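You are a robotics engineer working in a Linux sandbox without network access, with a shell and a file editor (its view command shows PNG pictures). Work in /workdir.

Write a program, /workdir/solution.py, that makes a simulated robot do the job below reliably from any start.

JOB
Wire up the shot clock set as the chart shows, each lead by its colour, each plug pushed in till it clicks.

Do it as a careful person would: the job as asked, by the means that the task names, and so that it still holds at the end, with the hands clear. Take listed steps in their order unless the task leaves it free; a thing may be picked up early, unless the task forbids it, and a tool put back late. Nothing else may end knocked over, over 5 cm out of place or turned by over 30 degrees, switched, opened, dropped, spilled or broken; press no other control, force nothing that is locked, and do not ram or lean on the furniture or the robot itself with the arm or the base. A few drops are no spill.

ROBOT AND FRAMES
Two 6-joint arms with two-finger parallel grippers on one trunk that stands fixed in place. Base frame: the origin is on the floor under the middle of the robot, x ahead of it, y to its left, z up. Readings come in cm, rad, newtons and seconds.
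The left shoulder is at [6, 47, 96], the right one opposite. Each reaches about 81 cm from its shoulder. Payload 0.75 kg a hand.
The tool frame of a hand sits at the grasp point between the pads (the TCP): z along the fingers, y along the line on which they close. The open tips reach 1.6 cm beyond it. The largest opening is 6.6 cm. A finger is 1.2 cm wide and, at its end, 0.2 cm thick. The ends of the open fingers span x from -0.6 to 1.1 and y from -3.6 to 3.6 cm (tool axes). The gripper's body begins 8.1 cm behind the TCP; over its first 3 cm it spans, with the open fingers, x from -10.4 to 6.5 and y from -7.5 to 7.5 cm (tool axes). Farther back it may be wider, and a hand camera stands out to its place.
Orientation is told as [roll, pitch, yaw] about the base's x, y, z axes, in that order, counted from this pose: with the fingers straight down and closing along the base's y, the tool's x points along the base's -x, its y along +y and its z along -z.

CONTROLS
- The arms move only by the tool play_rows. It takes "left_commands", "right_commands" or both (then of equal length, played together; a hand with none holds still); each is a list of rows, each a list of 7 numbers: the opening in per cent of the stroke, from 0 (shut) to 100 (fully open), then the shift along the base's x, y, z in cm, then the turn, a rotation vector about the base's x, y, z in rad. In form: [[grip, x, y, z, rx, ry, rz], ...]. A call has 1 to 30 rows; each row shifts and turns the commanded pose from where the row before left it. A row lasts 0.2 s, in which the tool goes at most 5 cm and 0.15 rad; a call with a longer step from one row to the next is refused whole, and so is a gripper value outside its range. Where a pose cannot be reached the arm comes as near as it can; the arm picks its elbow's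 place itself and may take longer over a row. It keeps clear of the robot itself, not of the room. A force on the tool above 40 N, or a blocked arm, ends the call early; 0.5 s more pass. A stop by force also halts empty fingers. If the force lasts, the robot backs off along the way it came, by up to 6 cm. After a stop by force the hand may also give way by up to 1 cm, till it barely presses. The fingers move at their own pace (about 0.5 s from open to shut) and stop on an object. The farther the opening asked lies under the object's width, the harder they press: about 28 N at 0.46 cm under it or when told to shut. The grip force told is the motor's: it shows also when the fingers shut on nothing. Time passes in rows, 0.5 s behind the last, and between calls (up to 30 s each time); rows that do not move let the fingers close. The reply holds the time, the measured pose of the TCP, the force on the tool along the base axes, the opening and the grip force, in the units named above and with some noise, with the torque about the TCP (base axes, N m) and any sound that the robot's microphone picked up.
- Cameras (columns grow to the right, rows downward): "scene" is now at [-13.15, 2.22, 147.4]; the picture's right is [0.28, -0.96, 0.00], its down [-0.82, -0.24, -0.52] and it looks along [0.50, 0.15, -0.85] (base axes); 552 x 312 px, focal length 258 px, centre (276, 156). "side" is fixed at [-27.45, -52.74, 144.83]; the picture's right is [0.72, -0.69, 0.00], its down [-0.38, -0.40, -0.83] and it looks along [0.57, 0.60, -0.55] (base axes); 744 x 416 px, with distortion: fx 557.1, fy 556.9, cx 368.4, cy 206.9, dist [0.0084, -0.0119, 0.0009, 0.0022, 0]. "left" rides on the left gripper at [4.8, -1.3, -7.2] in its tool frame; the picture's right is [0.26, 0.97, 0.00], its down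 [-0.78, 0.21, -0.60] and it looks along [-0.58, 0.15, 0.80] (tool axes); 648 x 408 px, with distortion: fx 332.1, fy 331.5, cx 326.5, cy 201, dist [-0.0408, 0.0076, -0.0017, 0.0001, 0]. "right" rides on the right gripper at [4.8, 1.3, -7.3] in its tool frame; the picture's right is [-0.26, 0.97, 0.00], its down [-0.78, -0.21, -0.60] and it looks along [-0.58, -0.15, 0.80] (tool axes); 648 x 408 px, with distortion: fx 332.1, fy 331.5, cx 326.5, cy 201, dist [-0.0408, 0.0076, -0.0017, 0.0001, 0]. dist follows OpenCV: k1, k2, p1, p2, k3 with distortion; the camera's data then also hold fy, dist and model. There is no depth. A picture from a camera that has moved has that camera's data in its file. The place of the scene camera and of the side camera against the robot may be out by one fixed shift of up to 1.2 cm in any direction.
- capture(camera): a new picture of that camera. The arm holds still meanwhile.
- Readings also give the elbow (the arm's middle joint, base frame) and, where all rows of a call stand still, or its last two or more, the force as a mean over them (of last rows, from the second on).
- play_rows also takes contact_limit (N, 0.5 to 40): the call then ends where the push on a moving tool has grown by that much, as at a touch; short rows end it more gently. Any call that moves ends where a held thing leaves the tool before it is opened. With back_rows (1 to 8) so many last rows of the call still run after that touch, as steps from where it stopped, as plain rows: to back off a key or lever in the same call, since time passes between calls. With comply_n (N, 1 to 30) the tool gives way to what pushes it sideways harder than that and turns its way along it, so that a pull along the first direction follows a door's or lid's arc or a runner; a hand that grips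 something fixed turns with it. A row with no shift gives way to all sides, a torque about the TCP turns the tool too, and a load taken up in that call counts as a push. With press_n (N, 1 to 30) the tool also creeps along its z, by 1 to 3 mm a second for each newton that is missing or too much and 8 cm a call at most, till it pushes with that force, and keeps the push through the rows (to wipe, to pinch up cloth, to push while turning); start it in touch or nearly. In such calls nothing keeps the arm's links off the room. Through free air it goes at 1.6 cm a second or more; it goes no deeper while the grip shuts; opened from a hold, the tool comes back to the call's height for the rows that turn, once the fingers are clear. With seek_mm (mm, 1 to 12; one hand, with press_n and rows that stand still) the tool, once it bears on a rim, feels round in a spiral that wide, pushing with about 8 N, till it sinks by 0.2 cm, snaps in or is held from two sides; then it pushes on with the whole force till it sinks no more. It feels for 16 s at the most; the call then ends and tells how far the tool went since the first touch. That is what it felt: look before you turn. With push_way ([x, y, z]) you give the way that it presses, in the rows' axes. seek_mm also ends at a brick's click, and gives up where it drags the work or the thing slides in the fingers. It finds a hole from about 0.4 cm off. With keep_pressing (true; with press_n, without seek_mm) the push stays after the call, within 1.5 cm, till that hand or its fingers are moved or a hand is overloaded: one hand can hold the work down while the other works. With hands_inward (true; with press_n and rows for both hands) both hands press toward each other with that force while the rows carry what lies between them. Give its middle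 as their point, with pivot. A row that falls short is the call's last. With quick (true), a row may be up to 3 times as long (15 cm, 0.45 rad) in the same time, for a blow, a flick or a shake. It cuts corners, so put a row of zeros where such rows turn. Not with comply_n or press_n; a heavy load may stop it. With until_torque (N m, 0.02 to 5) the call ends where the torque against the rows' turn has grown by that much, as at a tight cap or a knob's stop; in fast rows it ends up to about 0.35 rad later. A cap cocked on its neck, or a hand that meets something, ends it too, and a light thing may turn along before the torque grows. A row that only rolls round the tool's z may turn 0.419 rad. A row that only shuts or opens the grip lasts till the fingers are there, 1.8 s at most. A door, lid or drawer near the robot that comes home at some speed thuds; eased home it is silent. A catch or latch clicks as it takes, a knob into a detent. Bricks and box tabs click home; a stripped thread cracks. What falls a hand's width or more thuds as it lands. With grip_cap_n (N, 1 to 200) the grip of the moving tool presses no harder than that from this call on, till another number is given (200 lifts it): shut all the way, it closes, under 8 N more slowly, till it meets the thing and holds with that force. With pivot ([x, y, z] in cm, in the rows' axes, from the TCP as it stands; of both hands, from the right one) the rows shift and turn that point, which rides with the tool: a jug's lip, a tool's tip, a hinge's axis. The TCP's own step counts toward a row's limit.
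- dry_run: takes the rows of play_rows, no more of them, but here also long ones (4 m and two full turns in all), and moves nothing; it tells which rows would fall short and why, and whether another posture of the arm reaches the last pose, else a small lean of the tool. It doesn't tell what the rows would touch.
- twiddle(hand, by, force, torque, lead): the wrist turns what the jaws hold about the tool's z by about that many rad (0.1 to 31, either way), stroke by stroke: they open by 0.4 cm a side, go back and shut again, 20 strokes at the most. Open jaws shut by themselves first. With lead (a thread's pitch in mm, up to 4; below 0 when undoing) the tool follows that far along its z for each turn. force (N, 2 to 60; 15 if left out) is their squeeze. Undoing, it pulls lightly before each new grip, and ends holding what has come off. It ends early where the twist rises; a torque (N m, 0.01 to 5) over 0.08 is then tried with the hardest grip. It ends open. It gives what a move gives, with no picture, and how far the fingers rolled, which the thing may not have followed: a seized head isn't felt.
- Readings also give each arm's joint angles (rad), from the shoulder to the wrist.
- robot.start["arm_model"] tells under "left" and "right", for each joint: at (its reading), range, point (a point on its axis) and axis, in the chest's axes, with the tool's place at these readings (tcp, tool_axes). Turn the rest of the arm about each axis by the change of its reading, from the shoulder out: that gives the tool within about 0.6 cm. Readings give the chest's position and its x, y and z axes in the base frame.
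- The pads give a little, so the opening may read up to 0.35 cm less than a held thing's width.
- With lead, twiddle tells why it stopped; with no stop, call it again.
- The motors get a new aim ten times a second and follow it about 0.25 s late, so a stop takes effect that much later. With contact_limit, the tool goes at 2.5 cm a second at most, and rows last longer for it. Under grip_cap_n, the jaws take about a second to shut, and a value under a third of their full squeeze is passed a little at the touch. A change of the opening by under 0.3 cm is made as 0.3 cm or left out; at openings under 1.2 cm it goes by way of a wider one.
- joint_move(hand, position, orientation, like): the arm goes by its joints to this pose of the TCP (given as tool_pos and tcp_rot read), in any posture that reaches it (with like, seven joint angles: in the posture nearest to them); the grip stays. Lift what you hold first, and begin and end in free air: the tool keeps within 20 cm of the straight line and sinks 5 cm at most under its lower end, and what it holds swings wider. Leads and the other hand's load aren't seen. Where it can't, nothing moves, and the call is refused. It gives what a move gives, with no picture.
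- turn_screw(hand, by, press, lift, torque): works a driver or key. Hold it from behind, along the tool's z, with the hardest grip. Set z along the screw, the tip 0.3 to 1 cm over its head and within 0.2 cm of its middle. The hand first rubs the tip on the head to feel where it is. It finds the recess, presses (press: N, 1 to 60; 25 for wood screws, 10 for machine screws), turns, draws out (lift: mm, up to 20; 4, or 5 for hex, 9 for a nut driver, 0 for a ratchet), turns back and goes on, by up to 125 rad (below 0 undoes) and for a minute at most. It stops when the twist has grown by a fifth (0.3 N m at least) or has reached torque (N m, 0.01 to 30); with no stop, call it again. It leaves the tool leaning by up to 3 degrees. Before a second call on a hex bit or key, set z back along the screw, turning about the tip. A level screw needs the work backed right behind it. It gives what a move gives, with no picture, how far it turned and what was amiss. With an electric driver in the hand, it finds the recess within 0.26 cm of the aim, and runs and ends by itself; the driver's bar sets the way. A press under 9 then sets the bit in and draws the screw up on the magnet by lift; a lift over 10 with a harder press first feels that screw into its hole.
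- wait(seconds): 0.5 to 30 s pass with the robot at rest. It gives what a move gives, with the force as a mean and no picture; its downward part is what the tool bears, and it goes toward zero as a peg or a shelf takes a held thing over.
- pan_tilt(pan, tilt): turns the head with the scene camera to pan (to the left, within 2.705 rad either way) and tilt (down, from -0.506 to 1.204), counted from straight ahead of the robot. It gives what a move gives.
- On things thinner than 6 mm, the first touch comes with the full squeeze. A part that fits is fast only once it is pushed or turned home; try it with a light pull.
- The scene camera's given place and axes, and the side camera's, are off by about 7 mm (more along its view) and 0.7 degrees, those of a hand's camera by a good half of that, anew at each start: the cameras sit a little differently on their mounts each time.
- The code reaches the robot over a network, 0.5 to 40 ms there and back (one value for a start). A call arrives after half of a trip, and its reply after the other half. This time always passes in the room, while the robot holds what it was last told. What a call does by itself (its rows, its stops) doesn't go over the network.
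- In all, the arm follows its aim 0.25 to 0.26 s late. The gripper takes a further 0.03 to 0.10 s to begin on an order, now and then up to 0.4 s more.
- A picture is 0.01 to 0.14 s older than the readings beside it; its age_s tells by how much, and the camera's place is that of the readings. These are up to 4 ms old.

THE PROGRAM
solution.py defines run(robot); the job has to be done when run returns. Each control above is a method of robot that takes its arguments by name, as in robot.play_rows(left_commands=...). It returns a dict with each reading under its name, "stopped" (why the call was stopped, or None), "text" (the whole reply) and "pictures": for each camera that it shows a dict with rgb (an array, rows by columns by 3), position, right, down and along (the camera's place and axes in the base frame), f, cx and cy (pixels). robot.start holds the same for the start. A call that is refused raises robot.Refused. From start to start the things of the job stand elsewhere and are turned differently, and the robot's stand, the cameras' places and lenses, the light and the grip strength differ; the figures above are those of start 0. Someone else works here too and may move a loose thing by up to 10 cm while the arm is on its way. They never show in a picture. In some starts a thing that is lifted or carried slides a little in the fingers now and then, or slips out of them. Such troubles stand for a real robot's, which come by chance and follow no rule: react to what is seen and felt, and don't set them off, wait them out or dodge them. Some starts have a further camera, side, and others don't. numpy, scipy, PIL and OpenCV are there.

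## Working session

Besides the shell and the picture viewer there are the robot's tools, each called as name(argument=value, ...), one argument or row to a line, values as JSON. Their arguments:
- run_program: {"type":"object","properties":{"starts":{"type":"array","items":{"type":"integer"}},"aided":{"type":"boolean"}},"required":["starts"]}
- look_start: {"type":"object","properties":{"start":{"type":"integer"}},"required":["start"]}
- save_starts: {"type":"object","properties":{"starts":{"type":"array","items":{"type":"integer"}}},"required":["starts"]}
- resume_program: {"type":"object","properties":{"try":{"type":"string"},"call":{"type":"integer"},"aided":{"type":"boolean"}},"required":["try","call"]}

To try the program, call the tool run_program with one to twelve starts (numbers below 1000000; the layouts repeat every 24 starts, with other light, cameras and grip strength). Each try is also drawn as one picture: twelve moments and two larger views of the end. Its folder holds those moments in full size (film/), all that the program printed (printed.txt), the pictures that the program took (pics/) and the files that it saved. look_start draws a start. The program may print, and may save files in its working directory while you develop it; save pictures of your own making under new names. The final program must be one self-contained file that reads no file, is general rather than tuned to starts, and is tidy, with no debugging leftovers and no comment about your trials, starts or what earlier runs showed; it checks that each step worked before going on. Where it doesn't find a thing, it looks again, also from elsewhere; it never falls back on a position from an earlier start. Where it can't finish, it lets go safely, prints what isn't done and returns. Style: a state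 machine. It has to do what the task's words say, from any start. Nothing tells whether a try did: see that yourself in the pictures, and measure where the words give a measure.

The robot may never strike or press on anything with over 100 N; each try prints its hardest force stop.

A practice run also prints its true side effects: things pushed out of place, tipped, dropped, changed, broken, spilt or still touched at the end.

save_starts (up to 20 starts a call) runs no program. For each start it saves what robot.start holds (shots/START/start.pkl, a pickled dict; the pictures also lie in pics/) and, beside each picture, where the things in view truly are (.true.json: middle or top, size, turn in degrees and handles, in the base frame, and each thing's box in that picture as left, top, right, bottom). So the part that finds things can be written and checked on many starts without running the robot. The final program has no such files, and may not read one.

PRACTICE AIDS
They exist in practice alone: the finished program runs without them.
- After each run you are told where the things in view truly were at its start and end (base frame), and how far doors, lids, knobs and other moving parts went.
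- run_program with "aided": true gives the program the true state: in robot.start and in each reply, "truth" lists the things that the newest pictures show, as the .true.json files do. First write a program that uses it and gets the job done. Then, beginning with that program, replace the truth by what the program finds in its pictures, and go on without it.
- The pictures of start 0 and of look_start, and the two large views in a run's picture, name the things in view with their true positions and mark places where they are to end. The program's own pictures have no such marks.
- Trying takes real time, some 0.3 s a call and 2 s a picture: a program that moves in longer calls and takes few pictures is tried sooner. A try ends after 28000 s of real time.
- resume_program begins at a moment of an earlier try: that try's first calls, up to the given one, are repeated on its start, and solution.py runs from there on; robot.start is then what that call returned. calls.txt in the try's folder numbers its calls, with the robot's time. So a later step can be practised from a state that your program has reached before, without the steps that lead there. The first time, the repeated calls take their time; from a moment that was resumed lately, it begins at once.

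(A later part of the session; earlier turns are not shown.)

```bash
cd /workdir && sed -n 195,255p src/70_job.py; cat src/60_room.py
```

```text
        self.arm.drive(self.strokes((depth, depth + advance), twists), 1.0, force * self.calibration.socket(self.socket)[:3, 0])
        dbg('    stroke', round(float(force), 1), twists)
        return self.depth()

    def let_go(self, distance):
        """Opens the fingers and draws them back."""
        self.hold = None
        self.arm.set_opening(3.0)
        self.arm.glide(backed(self.arm.tool, distance))

    def put_back(self):
        """Takes the held plug down to where it lay, or else straight down."""
        arm = self.arm
        try:
            if np.linalg.norm(arm.tool[:3, 3] - self.plan.tool[:3, 3]) > 8:
                self.travel(arm, arm.posture(backed(self.plan.tool, 5)))
            arm.glide(shifted(self.plan.tool, (0, 0, 0.7)))
        except Setback:
            with suppress(Setback):
                arm.follow(self.planner.lowering(arm, self.hold))

    def close_on(self, tool):
        """Brings the open fingers down round a plug and shuts them."""
        arm, nudge = self.arm, self.arm.give(self.arm.joints, 4 * tool[:3, 2])

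        def short(joints):
            return -apply(inverse(tool), arm.place(joints)[:3, 3])[2]

        slack = 0.55 + short(arm.joints) - short(arm.joints + nudge)
        for distance in (1.6, 0.9, 0.4, 0.0):
            arm.creep(backed(tool, distance))
            if short(arm.joints) > distance + slack:
                raise Hindrance("something is in the way of the fingers")
        for opening in (arm.opening, 1.7):  # a joint may stick, or a leaning hand's lower finger stand on the table
            if short(arm.joints) > 0.25:
                arm.set_opening(opening)
                arm.steer([arm.aim + nudge], 0.6)
                dbg('    nudged', opening, short(arm.joints))
        if short(arm.joints) > 0.6:
            raise Hindrance("something is in the way of the fingers")
        arm.set_opening(0)
        dbg('    closed', arm.opening)
        if not 1.15 < arm.opening < 1.55:
            raise Setback(f"the fingers closed on {arm.opening} cm, not on the plug")

    def sight_plug(self, plug):
        """A close look at a lying plug that was seen before, and its pose in that."""
        view = self.arm.look()
        self.planner.note(view)
        elsewhere = ~view.outline([apply(plug, box_corners((-7, -3, -1), (5, 3, 1)))])
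        sight = Sight(view, view.pose, self.colour, view.fingers | elsewhere)
        for other in find_lying(sight):
            if is_near(plug, other, 2.0):
                return sight, other
        self.penalties += 0.5 * kinship(self.plan.style)
        self.letdowns.append(plug)
        raise Setback("the plug is no longer where it was seen")

    def choose_taker(self):
        """Settles the costs of plugging in at this socket by arm and tilt, and the best arm and hold for it."""
        self.costs = costs = {(arm, tilt): self.planner.twist(arm, self.socket, inverse(grip_pose(tilt)))[0] + TILTS[tilt]
# ---------------------------------------------------------------------------- planning

FIXTURES = [((-60, -200, 0), (200, 200, TABLE_Z - 0.8)),  # the table; fingertips may brush it
            ((-60, -70, 0), (17, 70, 84)),  # the robot's deck
            ((-60, 66, 0), (200, 200, 200))]  # the wall at the left
HAND_BODY = [((-2, -7.5, -10.3), (3.3, 7.5, -8)), ((4, -2.8, -9.4), (6.6, 2.8, -7.3)),
             ((-11.5, -2.7, -14.4), (-4, 2.7, -10.2)), ((-3.8, -3.5, -23.5), (3.5, 3.5, -10.3))]
PINCH = np.array([0.305, 0.0, 1.2])  # where a plug's axis is to pass between the pads
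BUTTON_Z = 77.2
TWIST = 12  # degrees to each side
STAGING_COST = 4.0  # of laying a plug down and taking it again


def hand_points(opening, hold):
    """Points on the hand and on the plug that it holds, and the room that each of them needs."""
    points = [point for low, high in HAND_BODY
              for point in product(*(np.linspace(a, b, 2 + int((b - a) / 3.5)) for a, b in zip(low, high)))]
    for z in (1.6, 0.6, -0.5, -2, -3.5, -5, -7):
        flare = min((1.6 - z) / 6.6, 1)
        points += product((-0.2 - 2.7 * flare, 0.3, 0.8 + 2.1 * flare),
                          [side * (opening / 2 + out) for side in (-1, 1) for out in (0, 0.17 + 2.55 * flare)], [z])
    points = np.array(points)
    needs = np.clip(0.15 + 0.07 * (1.6 - points[:, 2]), 0, 0.8)
    if hold is None:
        return points, needs
    plug = apply(hold, [(x, 0, 0) for x in range(-4, 4)])
    return np.vstack([points, plug]), np.r_[needs, np.full(len(plug), PLUG_RADIUS)]


def grip_pose(tilt, roll=0.0, yaw=0.0, along=-1.9):
    """The tool's pose in the frame of the plug that it grips."""
    return pose((along, 0, 0), heading(yaw, 0, roll)) @ pose(axes=hand_axes(0, tilt)) @ pose(-PINCH)


def backed(tools, distance):
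    return tools @ pose((0, 0, -distance))


def upright(plug):
    """The plug's pose, turned about its axis till its y lies in the plane of the frame's x and y."""
    return pose(plug[:3, 3], heading(yaw_of(plug), -np.degrees(np.arcsin(plug[2, 0]))))


def squared(hold):
    """A held plug's pose in the tool frame, turned about its axis till its y is the way the fingers close."""
    axis = hold[:3, 0]
    across = unit(np.array([0, 1, 0]) - axis * axis[1])
    return pose(hold[:3, 3], np.c_[axis, across, np.cross(axis, across)])


def plugging(socket, hold, depth, roll, offset=(0, 0)):
    """The tool's pose for the held plug's tip to be that deep in a socket."""
    return socket @ pose((depth - PIN_LENGTH, *offset), heading(0, 0, roll)) @ inverse(squared(hold))


TILTS = {30: 0.0, 40: 0.6, 15: 1.2, 0: 2.0}  # of the fingers against the plug: cost
STYLES = np.array(list(product(TILTS, (0, -12, 12, -24, 24), (0, -12, 12, -24, 24),
                               (-1.9, -1.5, -2.3, -1.1), (3.0, 2.3, 1.8))))  # tilt, roll, yaw, along, opening
GRIPS = np.array([grip_pose(*style[:4]) for style in STYLES])


def kinship(style):
    """How much each style of grip is like this one."""
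    return np.exp(-np.square((STYLES - STYLES[style]) / (40, 20, 20, 0.6, 1.2)).sum(1))


@dataclass
class Grasp:
    cost: float
    arm: Arm
    plug: np.ndarray
    style: int
    direct: bool  # whether this arm can plug it in with this grip

    @property
    def tool(self):
        return upright(self.plug) @ GRIPS[self.style]


class Planner:
    """Knows what stands and lies about, and chooses ways, views and grips."""

    def __init__(self, survey):
        self.survey = survey
        self.plugged = set()  # the sockets that have a plug, home or not
        self.button = None
        self.overviews = deque(maxlen=8)

    def solids(self, spare=None):
        """The boxes of the set with its plugs, each as (frame, low corner, high corner)."""
        if not self.survey.placed:
            return []
        return [(self.survey.frame(), *BOARD), (self.survey.frame(), *CHART),
                *((self.survey.frame(device), *box) for device, box in DEVICES.items()),
                *((self.survey.socket(name), (-5, -0.75, -0.9), (0, 0.75, 0.75)) for name in self.plugged - {spare})]

    def clearance(self, tools, opening, hold=None, spare=None):
        """The room that the hand has to spare at each pose; spare is a socket whose plug does not count."""
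        points, needs = hand_points(opening, hold)
        boxes = self.solids(spare) + [(np.eye(4), *box) for box in FIXTURES]
        if self.button is not None:
            boxes.append((pose(self.button), (-1.5, -1.5, -3), (1.5, 1.5, 0.3)))
        result = np.inf
        for frame, low, high in boxes:
            local = apply(inverse(frame) @ tools, points)
            gaps = np.maximum(low - local, local - high)
            distances = np.linalg.norm(gaps.clip(0), axis=-1) + gaps.max(-1).clip(None, 0)
            result = np.minimum(result, (distances - needs).min(-1))
        return result

    def route(self, arm, goal, hold=None):
        """A clear path from the arm's joints to those of the goal."""
        opening = max(arm.opening, arm.grip * arm.STROKE / 100)
        ends = arm.place(np.array([arm.joints, goal]))
        enough = min(1.5, self.clearance(ends, opening, hold).min())
        best, best_cost = None, np.inf
        for height, back in ((0, 0), *product((83, 89, 96), (0, 5))):
            raised = ends.copy()
            raised[:, 0, 3] -= back
            raised[:, 2, 3] = np.maximum(ends[:, 2, 3], height)
            stops = [arm.joints, *(via for via, moved in zip(arm.posture(raised), np.any(raised != ends, (1, 2)))
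                                   if moved and arm.strain(via) < np.inf), goal]
            path = np.vstack([arm.joints, *(arm.chain.sweep(a, b)[1:] for a, b in zip(stops, stops[1:]))])
            room = self.clearance(arm.place(path), opening, hold).min()
            cost = len(path) + 40 * max(enough - room, 0)
            if room > min(0, enough - 0.1) and cost < best_cost:
                best, best_cost = path, cost
        if best is None:
            raise Setback(f"the {arm.side} arm has no clear way")
        return best

    def lowering(self, arm, hold):
        """The path straight down on which a held plug gets as near the table as there is room."""
        tools = np.array([shifted(arm.tool, (0, 0, -drop)) for drop in np.arange(0, 30, 0.5)])
        path = arm.posture(tools)
        free = (self.clearance(tools, 3.0, hold) > 0.9) & (arm.strain(path) < np.inf) & (np.abs(path - arm.joints).max(1) < 1)
        return np.vstack([arm.joints, arm.joints, path[1:np.argmin(free)]])

    def vantage(self, arm, point, distance, yaw, tilt):
        """The cost and the joints of an easy pose that sees the point between the open fingertips, about that way."""
        eye = arm.mount[:3, 3]
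        aimed = eye + distance * unit(FINGERTIP - eye)
        changes = np.array(list(product(range(-45, 46, 15), range(-30, 31, 10), range(-30, 31, 15))))
        tools = np.array([pose(point, heading(yaw + more_yaw, 0, roll) @ hand_axes(0, tilt + more_tilt))
                          for more_yaw, more_tilt, roll in changes]) @ pose(-aimed)
        joints = arm.posture(tools)
        costs = np.square(changes / (30, 17, 20)).sum(1) + 2 * arm.strain(joints) + 0.3 * np.abs(joints[:, 3])
        costs[self.clearance(tools, arm.STROKE) < 1.5] = np.inf
        return costs.min(), joints[costs.argmin()]

    def note(self, view):
        """Takes in a view of the table: what it hides, where the table is not bare, and where the button is."""
        view.hidden = view.fingers | view.outline([apply(frame, box_corners(low, high))
                                                   for frame, low, high in self.solids()[2:]], grow=3)
        red, _, blue = np.moveaxis(cv2.GaussianBlur(view.rgb, (0, 0), 1), -1, 0)
        wood = ramp((red - blue) / (red + 10), 0.12, 0.25)
        view.clutter = np.max([0.6 * (1 - wood), *(colour_score(view.rgb, colour) for colour in set(WIRING.values()))], 0)
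        button = colour_score(view.rgb, "red") * ~view.hidden
        ring = np.array([heading(angle)[:, 0] for angle in range(0, 360, 20)])
        for middle in view.at_height(cv2.connectedComponentsWithStats((button > 0.5).astype(np.uint8))[3], BUTTON_Z)[1:]:
            if sample(button, view.project([middle + 0.55 * ring])).mean() > 0.8 > 4 * sample(wood, view.project([middle + 1.4 * ring])).mean():
                self.button = middle
                dbg('      button', middle)

    def clutter(self, points, views):
        """From 0 where the table is bare to 1, by the last of the views that shows each point."""
        result = np.full(points.shape[:-1], 0.25)
        for view in views:
            pixels = view.project(points)
            shown = view.holds(pixels) & (sample(view.hidden.astype(np.uint8), pixels) == 0)
            result = np.where(shown, sample(view.clutter, pixels), result)
        return result

    def twist(self, arm, socket, hold):
        """The cost and the middle of the easiest range of rolls in which the arm can push a plug home."""
        rolls, frame = np.arange(-48, 49, 3), self.survey.socket(socket)
        tools = np.array([[plugging(frame, hold, depth, roll) for depth in (-5, -1, PIN_LENGTH + 0.3)] for roll in rolls])
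        joints = arm.posture(tools)
        room = self.clearance(backed(tools, 0.3), 1.4, spare=socket).min(1)
        costs = arm.strain(joints, grace=0.09).max(1) + np.where(room > 0, 0.5 * ramp(room, 0.5, 0), np.inf)
        half = TWIST // 3 + 1
        windows = [slice(i - half, i + half + 1) for i in range(half, len(rolls) - half)]
        return min((1.5 * costs[window].max() + (rolls[window].mean() / 30) ** 2
                    + 0.3 * np.ptp(joints[window], axis=(0, 1)).max() ** 2, rolls[window].mean()) for window in windows)

    def grasp(self, arm, plug, view, plugging_costs, penalties):
        """The best way for the arm to grip a lying plug, given the costs by arm and tilt, and a penalty for each style."""
        tilt, roll, yaw, along, opening = STYLES.T
        tools = upright(plug) @ GRIPS
        joints = arm.posture(np.array([tools, backed(tools, 7)]))
        slack = (opening - 2 * PLUG_RADIUS / np.cos(np.radians(yaw)) - np.abs(np.tan(np.radians(yaw)))) / 2
        directly = np.array([plugging_costs[arm, each] for each in tilt])
        staged = min(plugging_costs.values()) + STAGING_COST + 0.02 * np.abs(tilt - 30)
        costs = (np.minimum(directly, staged) + 1.5 * arm.strain(joints).max(0) + 0.3 * np.ptp(joints, axis=0).max(1) ** 2
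                 + 0.2 * np.abs(joints[0, :, 3]) + 1.2 * (roll / 24) ** 2 + 1.5 * (yaw / 24) ** 2
                 + 0.8 * np.abs(along - STYLES[0, 3]) + 2 * ramp(slack, 0.8, 0) ** 2 + penalties)
        costs[slack < 0.1] = np.inf
        itself = view.outline([apply(plug, part) for part in PARTS.values()], grow=2).astype(np.uint8)
        around = apply(upright(plug), [list(product(range(-4, 2), (-2.5, -1.8, 1.8, 2.5), [-0.7]))])
        ground = np.percentile(self.clutter(around, [view]), 25)
        for width in np.unique(opening):
            some = opening == width
            landing = apply(tools[some], [(x, side * y, PINCH[2]) for x in (-0.4, 0.05, 0.55, 1.0) for side in (-1, 1)
                                          for y in np.linspace(0.85, width / 2 + 0.35, 5)])
            landing[..., 2] = plug[2, 3] - 0.2
            clutter = (self.clutter(landing, [view]) - ground).clip(0) * (sample(itself, view.project(landing)) == 0)
            dip = TABLE_Z - apply(tools[some], np.vstack(finger_solids(width)))[..., 2].min(1)
            room = self.clearance(np.array([backed(tools[some], back) for back in (0, 3.5, 7)]), width).min(0)
            costs[some] += (16 * (width / 2 - 0.5) * clutter.mean(1) + 3 * dip.clip(0)
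                            + np.where(room > -0.6, 6 * ramp(room, 0.4, -0.6) ** 2, np.inf))
        style = costs.argmin()
        return Grasp(costs[style], arm, plug, style, directly[style] <= staged[style])

    def spot(self, giver, hold, taker, next_hold, socket):
        """The giver's tool pose that lays the held plug on bare table, where the taker has an easy grip."""
        mouth = self.survey.socket(socket)[:3, 3]
        plugs = np.array([pose((mouth[0] - back, mouth[1] + aside, TABLE_Z + PLUG_RADIUS), axes)
                          for axes in map(heading, range(-60, 61, 20))
                          for back, aside in product(np.arange(7, 27, 1.5), np.arange(-42, 43, 1.5))])
        rolls = np.array([0, -12, 12])
        turns = np.array([pose(axes=heading(0, 0, roll)) for roll in rolls])
        giving, taking = (plugs[:, None] @ turns @ inverse(squared(held)) for held in (hold, next_hold))
        given, taken = (1.5 * arm.strain(arm.posture(tools)) + 0.5 * (rolls / 12) ** 2
                        for arm, tools in ((giver, giving), (taker, taking)))
        patch = list(product(np.arange(-5, 3.6, 0.5), np.arange(-2.5, 2.6, 0.5), [-0.4]))
        ground = np.hstack([self.clutter(apply(some, patch), self.overviews).mean(1) for some in np.array_split(plugs, 20)])
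        costs = (given.min(1) + 2 * taken.min(1) + 15 * ground + (1 - plugs[:, 0, 0])
                 + 0.06 * np.linalg.norm(plugs[:, :3, 3] - mouth + (10, 0, 0), axis=1)
                 + 1.5 * ramp(plugs[:, 0, 3], 40, 31))  # the lead may spring back toward the deck and the table's edge
        order = np.argsort(costs)[:np.isfinite(costs).sum()]
        for first in range(0, len(order), 100):
            some = order[first:first + 100]
            gives, takes = giving[some, given[some].argmin(1)], taking[some, taken[some].argmin(1)]
            room = self.clearance(np.array([gives, takes, backed(gives, 7), backed(takes, 7)]), 3.0).min(0)
            strain = giver.strain(giver.posture(backed(gives, 7))) + taker.strain(taker.posture(backed(takes, 7)))
            for index in np.flatnonzero((room > 0.3) & (strain < np.inf)):
                dbg('      spot', plugs[some[index], :3, 3], round(yaw_of(plugs[some[index]])), round(costs[some[index]], 2), round(ground[some[index]], 2))
                return gives[index]
        raise Setback("there is no place to lay the plug down")
```

```bash
cd /workdir && cat src/50_arm.py src/40_plug.py
```

```text
# ---------------------------------------------------------------------------- the arms

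class Setback(Exception):
    """A step did not work."""


class Hindrance(Setback):
    """Something held an arm back."""


class Chain:
    """The kinematics of an arm with a base turn, a shoulder, an elbow and a ball wrist. Takes many poses at once."""

    def __init__(self, model, chest):
        self.moving = [i for i, axis in enumerate(model["axis"]) if np.any(axis)]
        self.given, self.limits, points, axes = (np.array(model[key])[self.moving] for key in ("at", "range", "point", "axis"))
        self.points, self.axes = points + chest, unit(axes)
        self.twists = np.array([pose(np.cross(point, axis), cross_matrix(axis)) for point, axis in zip(self.points, self.axes)])
        self.twists[:, 3] = 0
        self.tool = pose(np.add(model["tcp"], chest), Rotation.from_matrix(np.transpose(model["tool_axes"])).as_matrix())

    def links(self, joints):
        """How each link has moved from where the model gives it."""
        angles = (joints - self.given)[..., None, None]
        moves = np.eye(4) + np.sin(angles) * self.twists + (1 - np.cos(angles)) * (self.twists @ self.twists)
        for i in range(1, 6):
            moves[..., i, :, :] = moves[..., i - 1, :, :] @ moves[..., i, :, :]
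        return moves

    def forward(self, joints):
        return self.links(joints)[..., 5, :, :] @ self.tool

    def jacobian(self, joints):
        """The tool's pose, and its step per rad of each joint."""
        links = self.links(joints)
        tool = links[..., 5, :, :] @ self.tool
        axes = (links[..., :3, :3] @ self.axes[..., None])[..., 0]
        points = (links[..., :3, :3] @ self.points[..., None])[..., 0] + links[..., :3, 3]
        return tool, np.swapaxes(np.concatenate([np.cross(axes, tool[..., None, :3, 3] - points), axes], -1), -1, -2)

    def posture(self, goals):
        """The joints for a tool pose, with the elbow up and the wrist bent forward. Out of reach, the arm is straight."""
        shoulder, elbow, wrist = self.points[[1, 2, 4]]
        ahead = np.cross(self.axes[1], (0, 0, 1))
        upper, fore = (complex(limb @ ahead, limb[2]) for limb in (elbow - shoulder, wrist - elbow))
        span = (goals @ np.r_[apply(inverse(self.tool), wrist), 1])[..., :3] - shoulder
        level = span[..., 0] + 1j * span[..., 1]
        target = np.abs(level) + 1j * span[..., 2]
        bend = np.arccos(np.clip((np.abs(target) ** 2 - abs(upper) ** 2 - abs(fore) ** 2) / abs(2 * upper * fore), -1, 1))
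        joints = np.zeros(span.shape[:-1] + (6,))
        joints[..., 0] = self.given[0] + self.axes[0, 2] * np.angle(level / complex(*ahead[:2]))
        joints[..., 1] = self.given[1] + np.angle(upper * (abs(upper) + abs(fore) * np.exp(-1j * bend)) / target)
        joints[..., 2] = self.given[2] + bend - np.angle(upper / fore)
        straight, jacobian = self.jacobian(joints)
        roll, pitch = jacobian[..., 3:, 3], jacobian[..., 3:, 4]
        basis = np.stack([roll, pitch, np.cross(roll, pitch)], -2)
        rest = basis @ goals[..., :3, :3] @ np.swapaxes(basis @ straight[..., :3, :3], -1, -2)
        joints[..., 3] = np.arctan2(rest[..., 1, 0], -rest[..., 2, 0])
        joints[..., 4] = np.arccos(rest[..., 0, 0].clip(-1, 1))
        joints[..., 5] = np.arctan2(rest[..., 0, 1], rest[..., 0, 2])
        return joints

    def refine(self, joints, goal):
        """The joints close to the given ones that bring the tool exactly to the goal."""
        weights = np.repeat([1.0, 20.0], 3)
        for _ in range(4):
            tool, jacobian = self.jacobian(joints)
            jacobian = jacobian * weights[:, None]
            joints = joints + np.linalg.solve(jacobian.T @ jacobian + 0.1 * np.eye(6), jacobian.T @ (difference(goal, tool) * weights))
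        return joints

    def sweep(self, start, end):
        """A path on which the wrist's joints turn evenly and the others keep the tool on a straight line if they can."""
        places = self.forward(np.array([start, end]))[:, :3, 3]
        count = 2 + int(max(np.linalg.norm(places[1] - places[0]) / 2.5, np.abs(end - start).max() / 0.1))
        even, line = np.linspace(start, end, count), np.linspace(*places, count)
        path = even.copy()
        for _ in range(6):
            tools, jacobians = self.jacobian(path)
            misses = line - tools[:, :3, 3]
            path[:, :3] += (np.linalg.pinv(jacobians[:, :3, :3]) @ misses[..., None])[..., 0].clip(-0.2, 0.2)
        return path if np.abs(misses).max() < 0.05 and path[:, 2].min() > min(0.5, even[:, 2].min() - 0.05) else even


class Arm:
    """One arm. Its joints are as they are read; its poses are true ones, with the joints' offsets allowed for."""

    STROKE = 6.6
    FRICTION = np.radians([0.14, 0.6, 0.43, 0.2, 0.2, 0.2])  # how far each joint trails its aim
    STIFFNESS = np.array([5800, 26500, 26000, 7000, 18000, 6000])  # N cm per rad
    EASE = np.radians([20, 20, 25, 35, 16, 25])  # within this of its bounds, a joint counts as strained

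    def __init__(self, robot, side, survey):
        self.robot, self.side, self.survey = robot, side, survey
        self.chain = Chain(robot.start["arm_model"][side], np.array(robot.start["chest position"]))
        self.bounds = self.chain.limits + np.radians([7, -7])
        self.bounds[2], self.bounds[4, 0] = np.radians([25, 158]), np.radians(11)
        self.read(robot.start)
        self.aim = self.joints  # the joints of the commanded pose
        self.wanted = self.joints  # the joints that the last move was to reach
        self.lean = np.zeros(6)  # which way each joint went last, from -1 to 1
        self.bias = np.zeros(6)  # how far the aim must lead for a joint without friction
        self.grip = 100.0
        self.clicked = False
        self.nominal_mount = inverse(self.chain.forward(self.joints)) @ View(robot.start["pictures"][side]).pose
        self.mount = self.nominal_mount

    def read(self, reply):
        axes = Rotation.from_euler("xyz", reply[self.side + "_tcp_rot"]).as_matrix() @ FINGERS_DOWN
        told = np.array(reply[self.side + "_joint angles"])[self.chain.moving]
        self.joints = self.chain.refine(told, pose(reply[self.side + "_tool_pos"], axes))
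        self.opening = reply[self.side + "_gripper_width"]

    @property
    def offsets(self):
        return self.survey.state[self.survey.JOINTS[self.side]]

    @property
    def tool(self):
        return self.place(self.joints)

    def place(self, joints):
        return self.chain.forward(joints + self.offsets)

    def posture(self, tools):
        return self.chain.posture(tools) - self.offsets

    def strain(self, joints, grace=0.0):
        """0 for an easy posture, more near a limit or a straight elbow or wrist, infinite past the bounds and the grace."""
        room = np.minimum(joints - self.bounds[:, 0], self.bounds[:, 1] - joints)
        strains = np.square(ramp(room, self.EASE, 0)) + 2 * np.square(ramp(room, 0.07, -0.09))
        return np.where(room.min(-1) > -grace, strains.sum(-1), np.inf)

    def look(self):
        view = View(self.robot.capture(camera=self.side)["pictures"][self.side])
        self.joints = view.joints = self.chain.refine(self.joints, view.pose @ inverse(self.nominal_mount))
        view.pose = self.tool @ self.mount
        fingers = finger_solids(self.opening)
        view.fingers = view.outline(fingers, self.mount, grow=2)
        view.near_finger = view.outline([fingers[int(self.mount[1, 3] > 0)]], self.mount, grow=2)
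        return view

    def play(self, steps):
        reply = self.robot.play_rows(**{self.side + "_commands": [[self.grip, *map(float, step)] for step in steps]})
        self.read(reply)
        self.clicked |= any(sound in str(reply.get("heard")) for sound in ("snap", "click"))
        if reply["stopped"] or "out of reach" in reply["text"]:
            self.aim = self.wanted = self.joints
            raise Hindrance(f"the {self.side} arm did not finish its move: {reply['stopped'] or 'out of reach'}")

    def set_opening(self, opening):
        self.grip = float(np.clip(100 * opening / self.STROKE, 0, 100))
        self.play(np.zeros((2, 6)))

    def steer(self, aims, pace):
        """Takes the commanded pose through the poses of these joints, by at most pace in a row."""
        steps, poses = [], self.chain.forward(np.array([self.aim, *aims]))
        for here, there in zip(poses, poses[1:]):
            step = difference(there, here)
            count = int(np.ceil(max(np.linalg.norm(step[:3]) / pace, np.linalg.norm(step[3:]) / 0.14, 1e-6)))
            steps += [step / count] * count
        steps.append(np.zeros(6))
        for first in range(0, len(steps), 30):
            self.play(steps[first:first + 30])
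        self.aim = aims[-1]

    def give(self, joints, force):
        """How far the joints' aims must lead for the tool to push with a force."""
        return np.asarray(force, float) @ self.chain.jacobian(joints + self.offsets)[1][..., :3, :] / self.STIFFNESS

    def drive(self, path, pace, force=(0, 0, 0)):
        """Goes along a path of joints, with the aims leading for friction and for a push."""
        leans = np.tanh(np.diff(path, axis=0) / 0.001)
        aims = []
        for i, lean in enumerate(leans):
            reverses = bool(np.any(force)) and (i == 0 or np.abs(lean - leans[i - 1]).max() > 1.5)
            aims += [joints + self.FRICTION * lean for joints in path[i if reverses else i + 1:i + 2]]
        self.wanted, self.lean = path[-1], leans[-1]
        self.steer(aims + self.bias + self.give(np.array(aims), force), pace)

    def follow(self, path, pace=3.0, gain=0.4):
        """Goes along a path through free air, checks that it got there, and learns from what it missed."""
        self.drive(path, pace)
        miss = difference(self.place(self.wanted), self.tool)
        dbg('    follow', self.side, len(path), np.degrees(self.joints).round(), 'miss', miss[:3], np.degrees(self.wanted - self.joints))
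        if np.linalg.norm(miss[:3]) > 1.5 or np.linalg.norm(miss[3:]) > 0.08:
            self.aim, self.wanted = self.joints + self.bias + self.FRICTION * self.lean, self.joints
            raise Hindrance(f"the {self.side} arm fell short")
        self.bias += gain * np.clip(self.wanted - self.joints, -0.015, 0.015)

    def reach(self, tool):
        """The joints for a pose close by."""
        joints = self.posture(tool)
        if joints[2] < 0.3 or joints[4] < 0.07 or np.abs(joints - self.joints).max() > 1.5:
            raise Setback(f"the {self.side} arm cannot go on from its posture")
        return joints

    def glide(self, tool, pace=2.0):
        self.follow(self.chain.sweep(self.joints, self.reach(tool)), pace)

    def creep(self, tool, gain=0.7):
        """A short step that goes on from the last one and makes good what that one missed."""
        joints = self.reach(tool)
        lean = np.where(np.abs(joints - self.joints) > 0.002, np.sign(joints - self.joints), self.lean)
        lead = self.aim - self.wanted + gain * (self.wanted - self.joints).clip(-0.02, 0.02)
        lead += 0.6 * self.FRICTION * (lean - self.lean)
        self.wanted, self.lean = joints, lean
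        self.steer([joints + lead], 0.6)
        dbg('    creep', self.side, difference(tool, self.tool)[:3], np.degrees(self.wanted - self.joints))

    def relax(self):
        """Stays where it is, without pushing."""
        self.wanted, self.lean = self.joints, np.zeros(6)
        self.steer([self.joints + self.bias], 1.0)


# ---------------------------------------------------------------------------- plugs in the picture

def ramp(values, zero, one):
    return np.clip((values - zero) / (one - zero), 0, 1)


def closed(image, size):
    """The image with its dark gaps of less than that size filled in."""
    return cv2.morphologyEx(image, cv2.MORPH_CLOSE, cv2.getStructuringElement(cv2.MORPH_ELLIPSE, (size, size)))


def colour_score(rgb, colour):
    """About 1 where a pixel has a lead's colour, about 0 on wood and on dark things."""
    red, green, blue = np.moveaxis(cv2.GaussianBlur(rgb, (0, 0), 0.7), -1, 0)
    if colour == "red":
        return ramp((red - np.maximum(green, blue)) / (red + 12), 0.28, 0.48)
    if colour == "blue":
        return ramp((blue - red) / (blue + 15), 0.16, 0.38)
    if colour == "yellow":
        depth = (np.minimum(green, red) - blue) / (green + 10)
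        matt = ramp(depth, 0.41, 0.6) * ramp(green / (red + 1), 0.55, 0.7)
        glossy = ramp(depth, 0.2, 0.3) * ramp((green - blue) / (np.abs(red - blue) + 1), 0.74, 0.84)
        return np.maximum(matt, np.minimum(glossy, closed(matt, 21)))
    least, most = np.minimum(np.minimum(red, green), blue), np.maximum(np.maximum(red, green), blue)
    return ramp(least / max(np.percentile(green, 97), 100), 0.45, 0.75) * ramp((most - least) / (most + 10), 0.33, 0.2)


def lathe(profile, sides):
    angles = (np.arange(sides) + 0.5) * 2 * np.pi / sides
    return np.array([(x, radius * np.cos(a), radius * np.sin(a)) for x, radius in profile for a in angles])


PARTS = {"pin": lathe(PIN, 16), "barrel": lathe(BARREL, 8), "boot": lathe(BOOT, 12), "cable": lathe(CABLE, 12)}
# Places in a plug's picture, as (weight of its colour, weight of darkness, places along it, places across it).
PROBES = [(1.0, 0.0, np.linspace(-2.2, -0.25, 5), (-0.5, 0, 0.5)),
          (-0.4, 0.0, (-2.5, -1.5, -0.5), (-1.15, 1.15)),
          (-0.5, 0.0, (1.2, 1.7, 2.2, 2.7), (0,)),
          (-0.3, 0.4, (-3.25, -3.45, -3.65), (-0.15, 0.15)),
          (0.3, 0.0, (-4.3, -4.7), (0,))]
RESTS = [(0.7, 0), (1.7, 0), (1.6, 18), (1.1, -12)]  # how a plug may lie: the height of its middle, and its pitch
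BOOT_MIDDLE = (-3.5, 0, 0)
LYING_SPREAD = np.array([0.5, 0.5, 0.4, 0.4, 0.09, 0.15])
HELD_SPREAD = np.array([0.25, 0.06, 0.25, 0.4, 0.1, 0.03])
PLUGGED_SPREAD = np.array([0.3, 0.05, 0.03, 0.4, 0.03, 0.03])
SLIPS = np.array([pose((x - 2, 0, z), heading(0, pitch)) @ pose((2, 0, 0))
                  for x, z, pitch in product(np.arange(-12, 13) / 10, np.arange(-10, 11) / 10, range(-24, 25, 4))])
DEPTHS = np.array([pose((x, 0, 0)) for x in np.arange(-2.5, 0.4, 0.05)])


class Sight:
    """A view made ready for finding plugs of one colour; camera is its pose in the frame of the plugs."""

    def __init__(self, view, camera, colour, hidden):
        self.view, self.camera, self.hidden = view, camera, hidden.astype(np.uint8)
        self.colour = colour_score(view.rgb, colour)
        self.dark = ramp(cv2.GaussianBlur(view.rgb.max(2), (0, 0), 0.7), 90, 20)
        self.plain = cv2.GaussianBlur(np.sqrt(view.rgb + 4), (0, 0), 0.7) / 2

    def project(self, points):
        return self.view.project(points, self.camera)

    def shows(self, pixels):
        return self.view.holds(pixels) & (sample(self.hidden, pixels) == 0)

    def contour(self, plug):
        """The outline of each part of a plug, as its points, their pixels and the outward normals there."""
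        eye, covered, result = apply(inverse(plug), self.camera[:3, 3])[0], [], {}
        for name in sorted(PARTS, key=lambda name: max(PARTS[name][:, 0].min() - eye, eye - PARTS[name][:, 0].max())):
            corners = PARTS[name]
            flat = self.project(apply(plug, corners)).astype(np.float32)
            order = cv2.convexHull(flat, returnPoints=False)[:, 0]
            points, normals = [], []
            for a, b in zip(order, np.roll(order, -1)):
                count = max(1, round(np.linalg.norm(flat[b] - flat[a]) / 2))
                points += [corners[a] + (corners[b] - corners[a]) * (i + 0.5) / count for i in range(count)]
                normals += [unit(flat[b] - flat[a])[::-1] * (1, -1)] * count
            points, normals = np.array(points), np.array(normals)
            pixels = self.project(apply(plug, points))
            outer = points[:, 0] > CABLE[0][0] - 0.01
            outer &= [all(cv2.pointPolygonTest(hull, pixel, True) < -1.5 for hull in covered) for pixel in map(tuple, pixels)]
            if outer.any():
                result[name] = points[outer], pixels[outer], normals[outer]
            covered.append(flat[order])
        return result

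    def likeness(self, origins, axes):
        """How well the colours suit a plug at each origin that points along its axis."""
        scores = np.dstack([self.colour, self.dark]) * (1 - self.hidden[..., None])
        sides = unit(np.cross(axes, origins - self.camera[:3, 3]))
        merit = 0
        for *weights, alongs, acrosses in PROBES:
            along, across = np.array(list(product(alongs, acrosses))).T[..., None]
            points = origins[:, None] + along * axes[:, None] + across * sides[:, None]
            pixels = self.project(points)
            merit = merit + (sample(scores, pixels) * self.view.holds(pixels)[..., None]).mean(1) @ weights
        return merit

    def boot(self, plug):
        """How clearly the black boot shows behind the barrel."""
        pixels = self.project(apply(plug, [(x, 0, 0) for x in np.linspace(-3.9, -3.2, 8)]))[None]
        return np.sort(sample(self.dark * (1 - self.colour), pixels) * self.shows(pixels))[0, -3:].mean()

    def sharpness(self, guess, plugs):
        """How much of the outline lies on edges, for each of many poses near the guess."""
        points, _, normals = (np.vstack(column)[::2] for column in zip(*self.contour(guess).values()))
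        pixels = self.project(apply(plugs, points))
        change = sample(self.plain, pixels + 2 * normals) - sample(self.plain, pixels - 2 * normals)
        shown = self.shows(pixels)
        return (np.tanh(np.linalg.norm(change, axis=2)) * shown).sum(1) / (shown.sum(1) + 5)


def fit_plug(sights, guess, spread, rough=True):
    """Fits the plug's outline to the sights. spread tells how far off the guess may be, in its own axes.

    Gives the pose, and the share of the outline behind the pin that was found there.
    """
    def placed(step):
        return guess @ pose(step[:3], turn(step[3:] * (0, 1, 1)) @ turn(step[3:] * (1, 0, 0)))

    step = np.zeros(6)
    for reach in (8, 5, 3, 2, 2) if rough else (3, 3, 2, 2):
        pairs = []
        for sight in sights:
            images = {"barrel": sight.colour, "boot": 2 * sight.dark} if reach > 3 else dict.fromkeys(PARTS, sight.plain)
            for name, (points, pixels, normals) in sight.contour(placed(step)).items():
                shown = sight.shows(pixels[None])[0]
                if name in images and shown.any():
                    edges, found = find_edges(images[name], pixels[shown], normals[shown], reach, 0.2)
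                    pairs.append((name, sight, points[shown], normals[shown], edges, found))

        def misses(trial, without=None):
            frame = placed(trial)
            return np.concatenate([[]] + [((sight.project(apply(frame, points)) - edges) * normals).sum(1)[found]
                                          for name, sight, points, normals, edges, found in pairs if name != without])

        step = least_squares(lambda trial: np.r_[soften(misses(trial) * 4 / reach, 1.0) / 2, trial / spread], step).x
    expected = sum(len(points) for name, _, points, *_ in pairs if name != "pin")
    return placed(step), np.sum(np.abs(misses(step, "pin")) < 1) / max(expected, 20)


def is_near(plug, other, distance):
    """Whether both ends of two barrels are that near each other."""
    ends = [(0, 0, 0), (-3, 0, 0)]
    return np.abs(apply(inverse(plug) @ other, ends) - ends).max() < distance


def find_lying(sight):
    """The poses of the plugs that lie on the table."""
    view = sight.view
    stripe = 0.5 * view.focal[0] / (view.pose[2, 3] - TABLE_Z)  # the width of a barrel's gloss
    sight.colour = closed(sight.colour, 2 * round(stripe / 2) + 1)
    thickness = cv2.distanceTransform((sight.colour > 0.5) & (1 - sight.hidden), cv2.DIST_L2, 5)
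    rows, columns = np.nonzero(thickness > 2.5)
    if not len(rows):
        return []
    pixels = np.c_[columns, rows]
    places = view.at_height(pixels, BOARD_Z)
    depth = (places - view.pose[:3, 3]) @ view.pose[:3, 2]
    radius = thickness[rows, columns] * depth / view.focal[0]
    thick = np.flatnonzero((radius > 0.4) & (radius < 1.5) & (depth < 50))
    chosen = thick[np.unique(np.round(5 * places[thick]), axis=0, return_index=True)[1][:3000]]
    if not len(chosen):
        return []
    places, middles = places[chosen], [view.at_height(pixels[chosen], TABLE_Z + height) for height, _ in RESTS]
    ways = np.array([[heading(yaw, pitch) for yaw in range(0, 360, 8)] for _, pitch in RESTS])
    merit = np.array([[sight.likeness(points + 1.5 * axis, axis[None]) for axis in axes]
                      for points, axes in zip(middles, ways[..., 0])])
    plugs = []
    while merit.max() > 0.85:
        _, way, place = np.unravel_index(merit.argmax(), merit.shape)
        here = (np.abs((places - places[place]) @ ways[0, way]) < (2.2, 1.0, 9)).all(1)
        plug, least = None, 0.6
        for rest, (_, pitch) in enumerate(RESTS):
            local = merit[rest] * here
            way, place = np.unravel_index(local.argmax(), local.shape)
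            if local.max() > 0.85 and least < 0.9:
                fit, share = fit_plug([sight], pose(middles[rest][place], ways[rest, way]) @ pose((1.5, 0, 0)), LYING_SPREAD)
                dbg('      cand', round(local.max(), 2), rest, round(share, 2), fit[:3, 3], _eul(fit))
                if share > least + 0.1 * (pitch != 0):
                    plug, least = fit, share + 0.02
        if plug is not None and all(np.linalg.norm(apply(inverse(other) @ plug, BOOT_MIDDLE) - BOOT_MIDDLE) > 0.9 for other in plugs):
            plugs.append(plug)
        merit[..., here] = 0
    return plugs


def find_near(sight, guess, steps, spread):
    """The pose of a plug that is at the guess or about one of the steps from it, or None."""
    plugs = guess @ steps
    likeness = sight.likeness(plugs[:, :3, 3], plugs[:, :3, 0])
    merit = np.hstack([sight.sharpness(guess, some) for some in np.array_split(plugs, 8)]) + 0.25 * likeness
    ends = apply(steps, [(2, 0, 0), (-4, 0, 0)])
    best, best_share = fit_plug([sight], guess, spread, rough=False)
    best_share += 0.05
    dbg('      near', round(likeness.max(), 2), apply(inverse(guess), best[:3, 3]), round(best_share, 2))
    for _ in range(8):
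        index = merit.argmax()
        plug, share = fit_plug([sight], plugs[index], spread, rough=False)
        if share > best_share:
            dbg('        or', round(merit[index], 2), apply(inverse(guess), plug[:3, 3]), round(share, 2))
            best, best_share = plug, share
        merit[np.abs(ends - ends[index]).max((1, 2)) < 0.25] = 0
    return best if likeness.max() > 0.3 and best_share > 0.55 else None
```

```bash
cd /workdir && cat dev/lay.py | head -40; python3 dev/lay.py; cat dev/build.sh dev/debug.py dev/tr.sh; cat dev/replay.py
```

```text
import json,glob,numpy as np
for k in range(24):
    T={}
    for kk in (k,k+24):
        for f in glob.glob('shots/%d/pics/*.true.json'%kk):
            for t in json.load(open(f))['things']: T[(t['name'],round(t['centre'][0]/2),round(t['centre'][1]/2))]=t
    s=''
    for c in ('yellow','red','blue'):
        P=sorted({(round(t['centre'][0]),round(t['centre'][1])) for t in T.values() if t['name']==c+' plug'}); L=[t for t in T.values() if t['name']==c+' lead']
        s+=' | %s %s mid %s'%(c[0],' '.join('%d,%d'%p for p in P[:2]),'%d,%.1f'%(round(L[0]['centre'][0]),L[0]['centre'][2]) if L else '?')
    b=[t for t in T.values() if t['name']=='shot clock set board']
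    print(k,'front %.0f'%(b[0]['centre'][0]-4.8) if b else '?',s)
0 front 45  | y 38,38 40,34 mid 34,73.6 | r 24,38 28,38 mid 24,73.4 | b 30,47 34,47 mid 31,73.5
1 ?  | y 40,33 44,33 mid 41,73.5 | r 31,33 35,34 mid 37,73.5 | b 39,44 43,42 mid 35,73.4
2 front 53  | y 43,36 46,38 mid 54,73.3 | r 33,34 37,34 mid 34,73.4 | b 25,34 29,34 mid 25,73.4
3 front 51  | y 41,37 45,37 mid 44,73.4 | r 30,39 34,40 mid 34,73.4 | b 40,47 44,48 mid 45,73.3
4 front 52  | y 43,39 47,38 mid 39,73.4 | r 32,40 36,40 mid 30,73.4 | b 24,33 28,31 mid 19,69.5
5 ?  | y 45,32 49,32 mid 46,73.4 | r 34,34 38,33 mid 32,73.4 | b 42,42 46,43 mid 46,73.4
6 front 47  | y 36,40 40,39 mid 35,73.4 | r 28,37 32,37 mid 29,73.6 | b 24,35 mid 25,73.3
7 ?  | y 40,38 44,38 mid 41,73.5 | r 33,32 37,32 mid 33,73.4 | b 24,37 28,37 mid 25,73.4
8 front 49  | y 40,32 44,32 mid 41,73.4 | r 33,37 37,37 mid 32,73.7 | b 25,27 29,28 mid 29,73.4
9 front 51  | y 41,35 45,36 mid 43,73.4 | r 33,32 37,32 mid 34,73.5 | b 26,36 29,36 mid 29,73.3
10 front 56  | y 46,31 50,31 mid 45,73.5 | r 38,32 42,32 mid 39,73.4 | b 30,28 34,27 mid 27,72.6
11 front 49  | y 40,34 44,34 mid 41,73.5 | r 33,31 37,31 mid 33,73.5 | b 25,30 29,30 mid 28,73.4
12 front 44  | y 35,37 39,37 mid 36,73.5 | r 28,37 32,37 mid 30,73.4 | b 25,36 mid 25,73.4
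13 ?  | y 41,34 45,33 mid 39,73.4 | r 33,32 37,32 mid 33,73.5 | b 24,34 28,35 mid 28,73.3
14 ?  | y 41,36 45,36 mid 42,73.5 | r 33,34 37,34 mid 34,73.5 | b 25,28 29,28 mid 28,73.4
15 front 53  | y 43,35 47,35 mid 44,73.4 | r 33,33 37,33 mid 33,73.5 | b 25,32 29,32 mid 27,73.4
16 front 52  | y 43,33 47,34 mid 46,73.4 | r 33,32 37,33 mid 34,73.4 | b 24,36 28,36 mid 25,73.4
17 front 50  | y 41,32 45,31 mid 41,73.5 | r 33,32 37,32 mid 34,73.4 | b 25,33 29,33 mid 24,73.3
18 front 49  | y 41,32 45,32 mid 40,73.5 | r 33,32 37,32 mid 34,73.4 | b 26,31 30,31 mid 25,73.4
19 front 52  | y 43,33 47,34 mid 44,73.4 | r 33,32 37,32 mid 34,73.4 | b 24,31 28,30 mid 20,68.4
20 front 52  | y 41,33 45,34 mid 45,73.5 | r 33,32 37,32 mid 34,73.4 | b 37,42 40,42 mid 41,73.4
21 front 49  | y 41,29 45,29 mid 41,73.5 | r 33,27 37,27 mid 34,73.4 | b 25,33 29,32 mid 24,73.4
22 front 52  | y 42,42 46,41 mid 36,73.4 | r 32,39 36,39 mid 34,73.7 | b 25,35 29,35 mid 26,73.4
23 front 52  | y 43,34 47,34 mid 44,73.4 | r 33,32 37,32 mid 34,73.4 | b 26,26 30,28 mid 31,73.4
#!/bin/sh
cd /workdir; cat src/[1-8]*.py "$@" > solution.py; python3 -m py_compile solution.py


# ---- development only
import pickle as _pk, time as _tm, resource as _rs
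np.set_printoptions(precision=2, suppress=True, linewidth=200)
_LOG = open('log.txt', 'w'); _OUT = open('calls.stream', 'wb')
_N = [0]; _TRUTH = []; _T0 = _tm.time()
def _truth(job):
    dev = {'horn': 'game horn', 'clock': 'shot clock', 'console': 'game console', 'arrow': 'possession arrow'}[device_of(job.socket)]
    m = job.calibration.socket(job.socket)[:3, 3]
    return ' '.join('%s%s/%s' % (t['name'][:6], t['centre'], t.get('yaw') if 'plug' not in t['name'] else t.get('tilt')) for t in _TRUTH if dev[-5:] in t['name'] or (t['name'] == job.colour + ' plug' and np.linalg.norm(t['centre'] - m) < 7))
def dbg(*a): print('#%d' % _N[0], *a, file=_LOG, flush=True)
def _eul(p): return Rotation.from_matrix(p[:3, :3]).as_euler('xyz', degrees=True)
def _put(*a): _pk.dump(a, _OUT); _OUT.flush()
def _stream(path):
    f = open(path, 'rb')
    while True:
        try: yield _pk.load(f)
        except Exception: return
class _Spy:
    def __init__(s, r):
        s.r = r; s.start = r.start; s.Refused = r.Refused; s.upto = 0
        if 'RESUME' in globals():
            g = _stream('/workdir/runs/%s/calls.stream' % RESUME[0]); s.start = next(g)[1]; s.old = (x[1] for x in g if x[0] == 'call'); s.upto = RESUME[1]
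        _put('start', s.start)
    def __getattr__(s, n):
        def f(**k):
            _N[0] += 1
            if _N[0] <= s.upto:
                c = next(s.old); assert c[0] == n, (_N[0], c[0], n); _put('call', c); e = dict(c[2])
                if 'refused' in e: raise s.Refused(e['refused'])
                e['pictures'] = {c: {**p, 'rgb': cv2.imdecode(p['rgb'], 1)} for c, p in e['pictures'].items()}
                return e
            try: d = getattr(s.r, n)(**k)
            except s.Refused as x:
                _put('call', (n, k, {'refused': str(x)})); dbg('REFUSED', n, x); raise
            e = dict(d)
            if 'pictures' in e: e['pictures'] = {c: {**p, 'rgb': cv2.imencode('.png', np.ascontiguousarray(p['rgb']))[1]} for c, p in e['pictures'].items()}
            _put('call', (n, k, e))
            if d.get('truth'): _TRUTH[:] = d['truth']
            if d.get('heard'): dbg('HEARD', d['heard'])
            if d.get('stopped'): dbg('STOPPED', d['stopped'])
            if _N[0] % 100 == 0: dbg('MEM', _rs.getrusage(0).ru_maxrss // 1024, 'real', round(_tm.time() - _T0), 'cpu', round(_tm.process_time()), 'sim', d.get('time_s'))
            return d
        return f
_look = Arm.look
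def _spy_look(a):
    v = _look(a)
    _put('view', _N[0], dict({n: x for n, x in v.__dict__.items() if n in ('pose', 'focal', 'centre', 'dist', 'size', 'joints')}, mount=a.mount, opening=a.opening, frame=a.survey.frame(), side=a.side))
    return v
Arm.look = _spy_look
_run = run
def run(robot):
    try: _run(_Spy(robot))
    except Exception:
        import traceback; dbg(traceback.format_exc()); raise
    finally:
        dbg('END real', round(_tm.time() - _T0), 'cpu', round(_tm.process_time()), 'MEM', _rs.getrusage(0).ru_maxrss // 1024)
#!/bin/sh
# usage: tr.sh rundir from to [extra filter]
awk -v a=$2 -v b=$3 '{n=substr($1,2)+0; if (n>=a && n<=b) print}' runs/$1/log.txt | grep -v -E "${4:-follow|creep|near|  or |cand|labels|stroke|  tip|options|button|takers}" | cut -c1-${5:-170}
import pickle,sys,importlib.util,numpy as np,cv2,os
sys.path.insert(0,'/workdir')
np.set_printoptions(precision=2,suppress=True,linewidth=220)
def load(path,cut=True):
    src=open(path).read()
    if cut and '# ---- development only' in src: src=src[:src.index('# ---- development only')]+'\ndef dbg(*a): pass\ndef _eul(p): return Rotation.from_matrix(p[:3,:3]).as_euler("xyz",degrees=True)\ndef _truth(j): return ""\n'
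    import types; m=types.ModuleType('sol'+str(abs(hash(path)))); sys.modules[m.__name__]=m; exec(compile(src,path,'exec'),m.__dict__); return m
def read(d):
    if os.path.exists(d+'/calls.pkl'): return (*pickle.load(open(d+'/calls.pkl','rb')),pickle.load(open(d+'/views.pkl','rb')) if os.path.exists(d+'/views.pkl') else {})
    f=open(d+'/calls.stream','rb'); st=pickle.load(f)[1]; calls=[]; V={}
    while True:
        try: x=pickle.load(f)
        except Exception: return st,calls,V
        if x[0]=='call': calls.append(x[1])
        else: V[x[1]]=x[2]
class Fake:
    class Refused(Exception): pass
    def __init__(s,d): s.start,s.calls,_=read(d); s.i=0
    def __getattr__(s,n):
        def f(**k):
            m,kk,e=s.calls[s.i]; s.i+=1; assert m==n,(s.i,m,n)
            e=dict(e)
            if 'pictures' in e: e['pictures']={c:{**p,'rgb':cv2.imdecode(p['rgb'],1)} for c,p in e['pictures'].items()}
            return e
        return f
def overlay(S,view,camera,img=None,sc=4,col=(0,255,0),hid=None):
    c=S.Sight(view,camera,'red',view.fingers if hid is None else hid).contour(np.eye(4)); allp=np.vstack([v[1] for v in c.values()]+[view.project([[0,0,0]],camera)])
    mid=((allp.min(0)+allp.max(0))/2).round().astype(int); h=max(45,int(np.ptp(allp,axis=0).max()/2+12)); sc=360/(2*h)
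    M=np.array([[-sc,0,180+sc*mid[0]],[0,-sc,180+sc*mid[1]]])
    im=cv2.warpAffine(view.rgb[...,::-1].astype(np.uint8),M,(360,360),flags=cv2.INTER_CUBIC)
    for p in allp[:-1]: cv2.circle(im,tuple((16*(M@[*p,1])).round().astype(int)),12,col,-1,cv2.LINE_AA,4)
    return im
def sheet(ims,cols,out='/workdir/dev/a.png'):
    ims=list(ims)
    while len(ims)%cols: ims.append(ims[0]*0)
    cv2.imwrite(out,np.vstack([np.hstack(ims[j:j+cols]) for j in range(0,len(ims),cols)]))
def views(S,d,only=None):
    st,calls,M=read(d); V={}
    for k,m in M.items():
        if only is not None and k not in only: continue
        v=S.View.__new__(S.View); v.__dict__.update(m); v.rgb=cv2.imdecode(calls[k-1][2]['pictures'][m['side']]['rgb'],1).astype(np.float32)
        v.light=v.rgb[...,1:].mean(2); v.fingers=v.outline(S.finger_solids(v.opening),v.mount,grow=2); V[k]=v
    return V
```

```bash
cd /workdir && ls shots/21/pics && python3 -c "
import cv2,numpy as np
ims=[]
for k in (4,19,21,16,10,0):
    im=cv2.imread('shots/%d/pics/000_left.png'%k); ims.append(im)
cv2.imwrite('dev/a.png',np.vstack([np.hstack(ims[:3]),np.hstack(ims[3:])]))
"
```

```text
000_left.json
000_left.png
000_left.true.json
000_right.json
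000_right.png
000_right.true.json
000_scene.json
000_scene.png
000_scene.true.json
000_side.json
000_side.png
000_side.true.json
```

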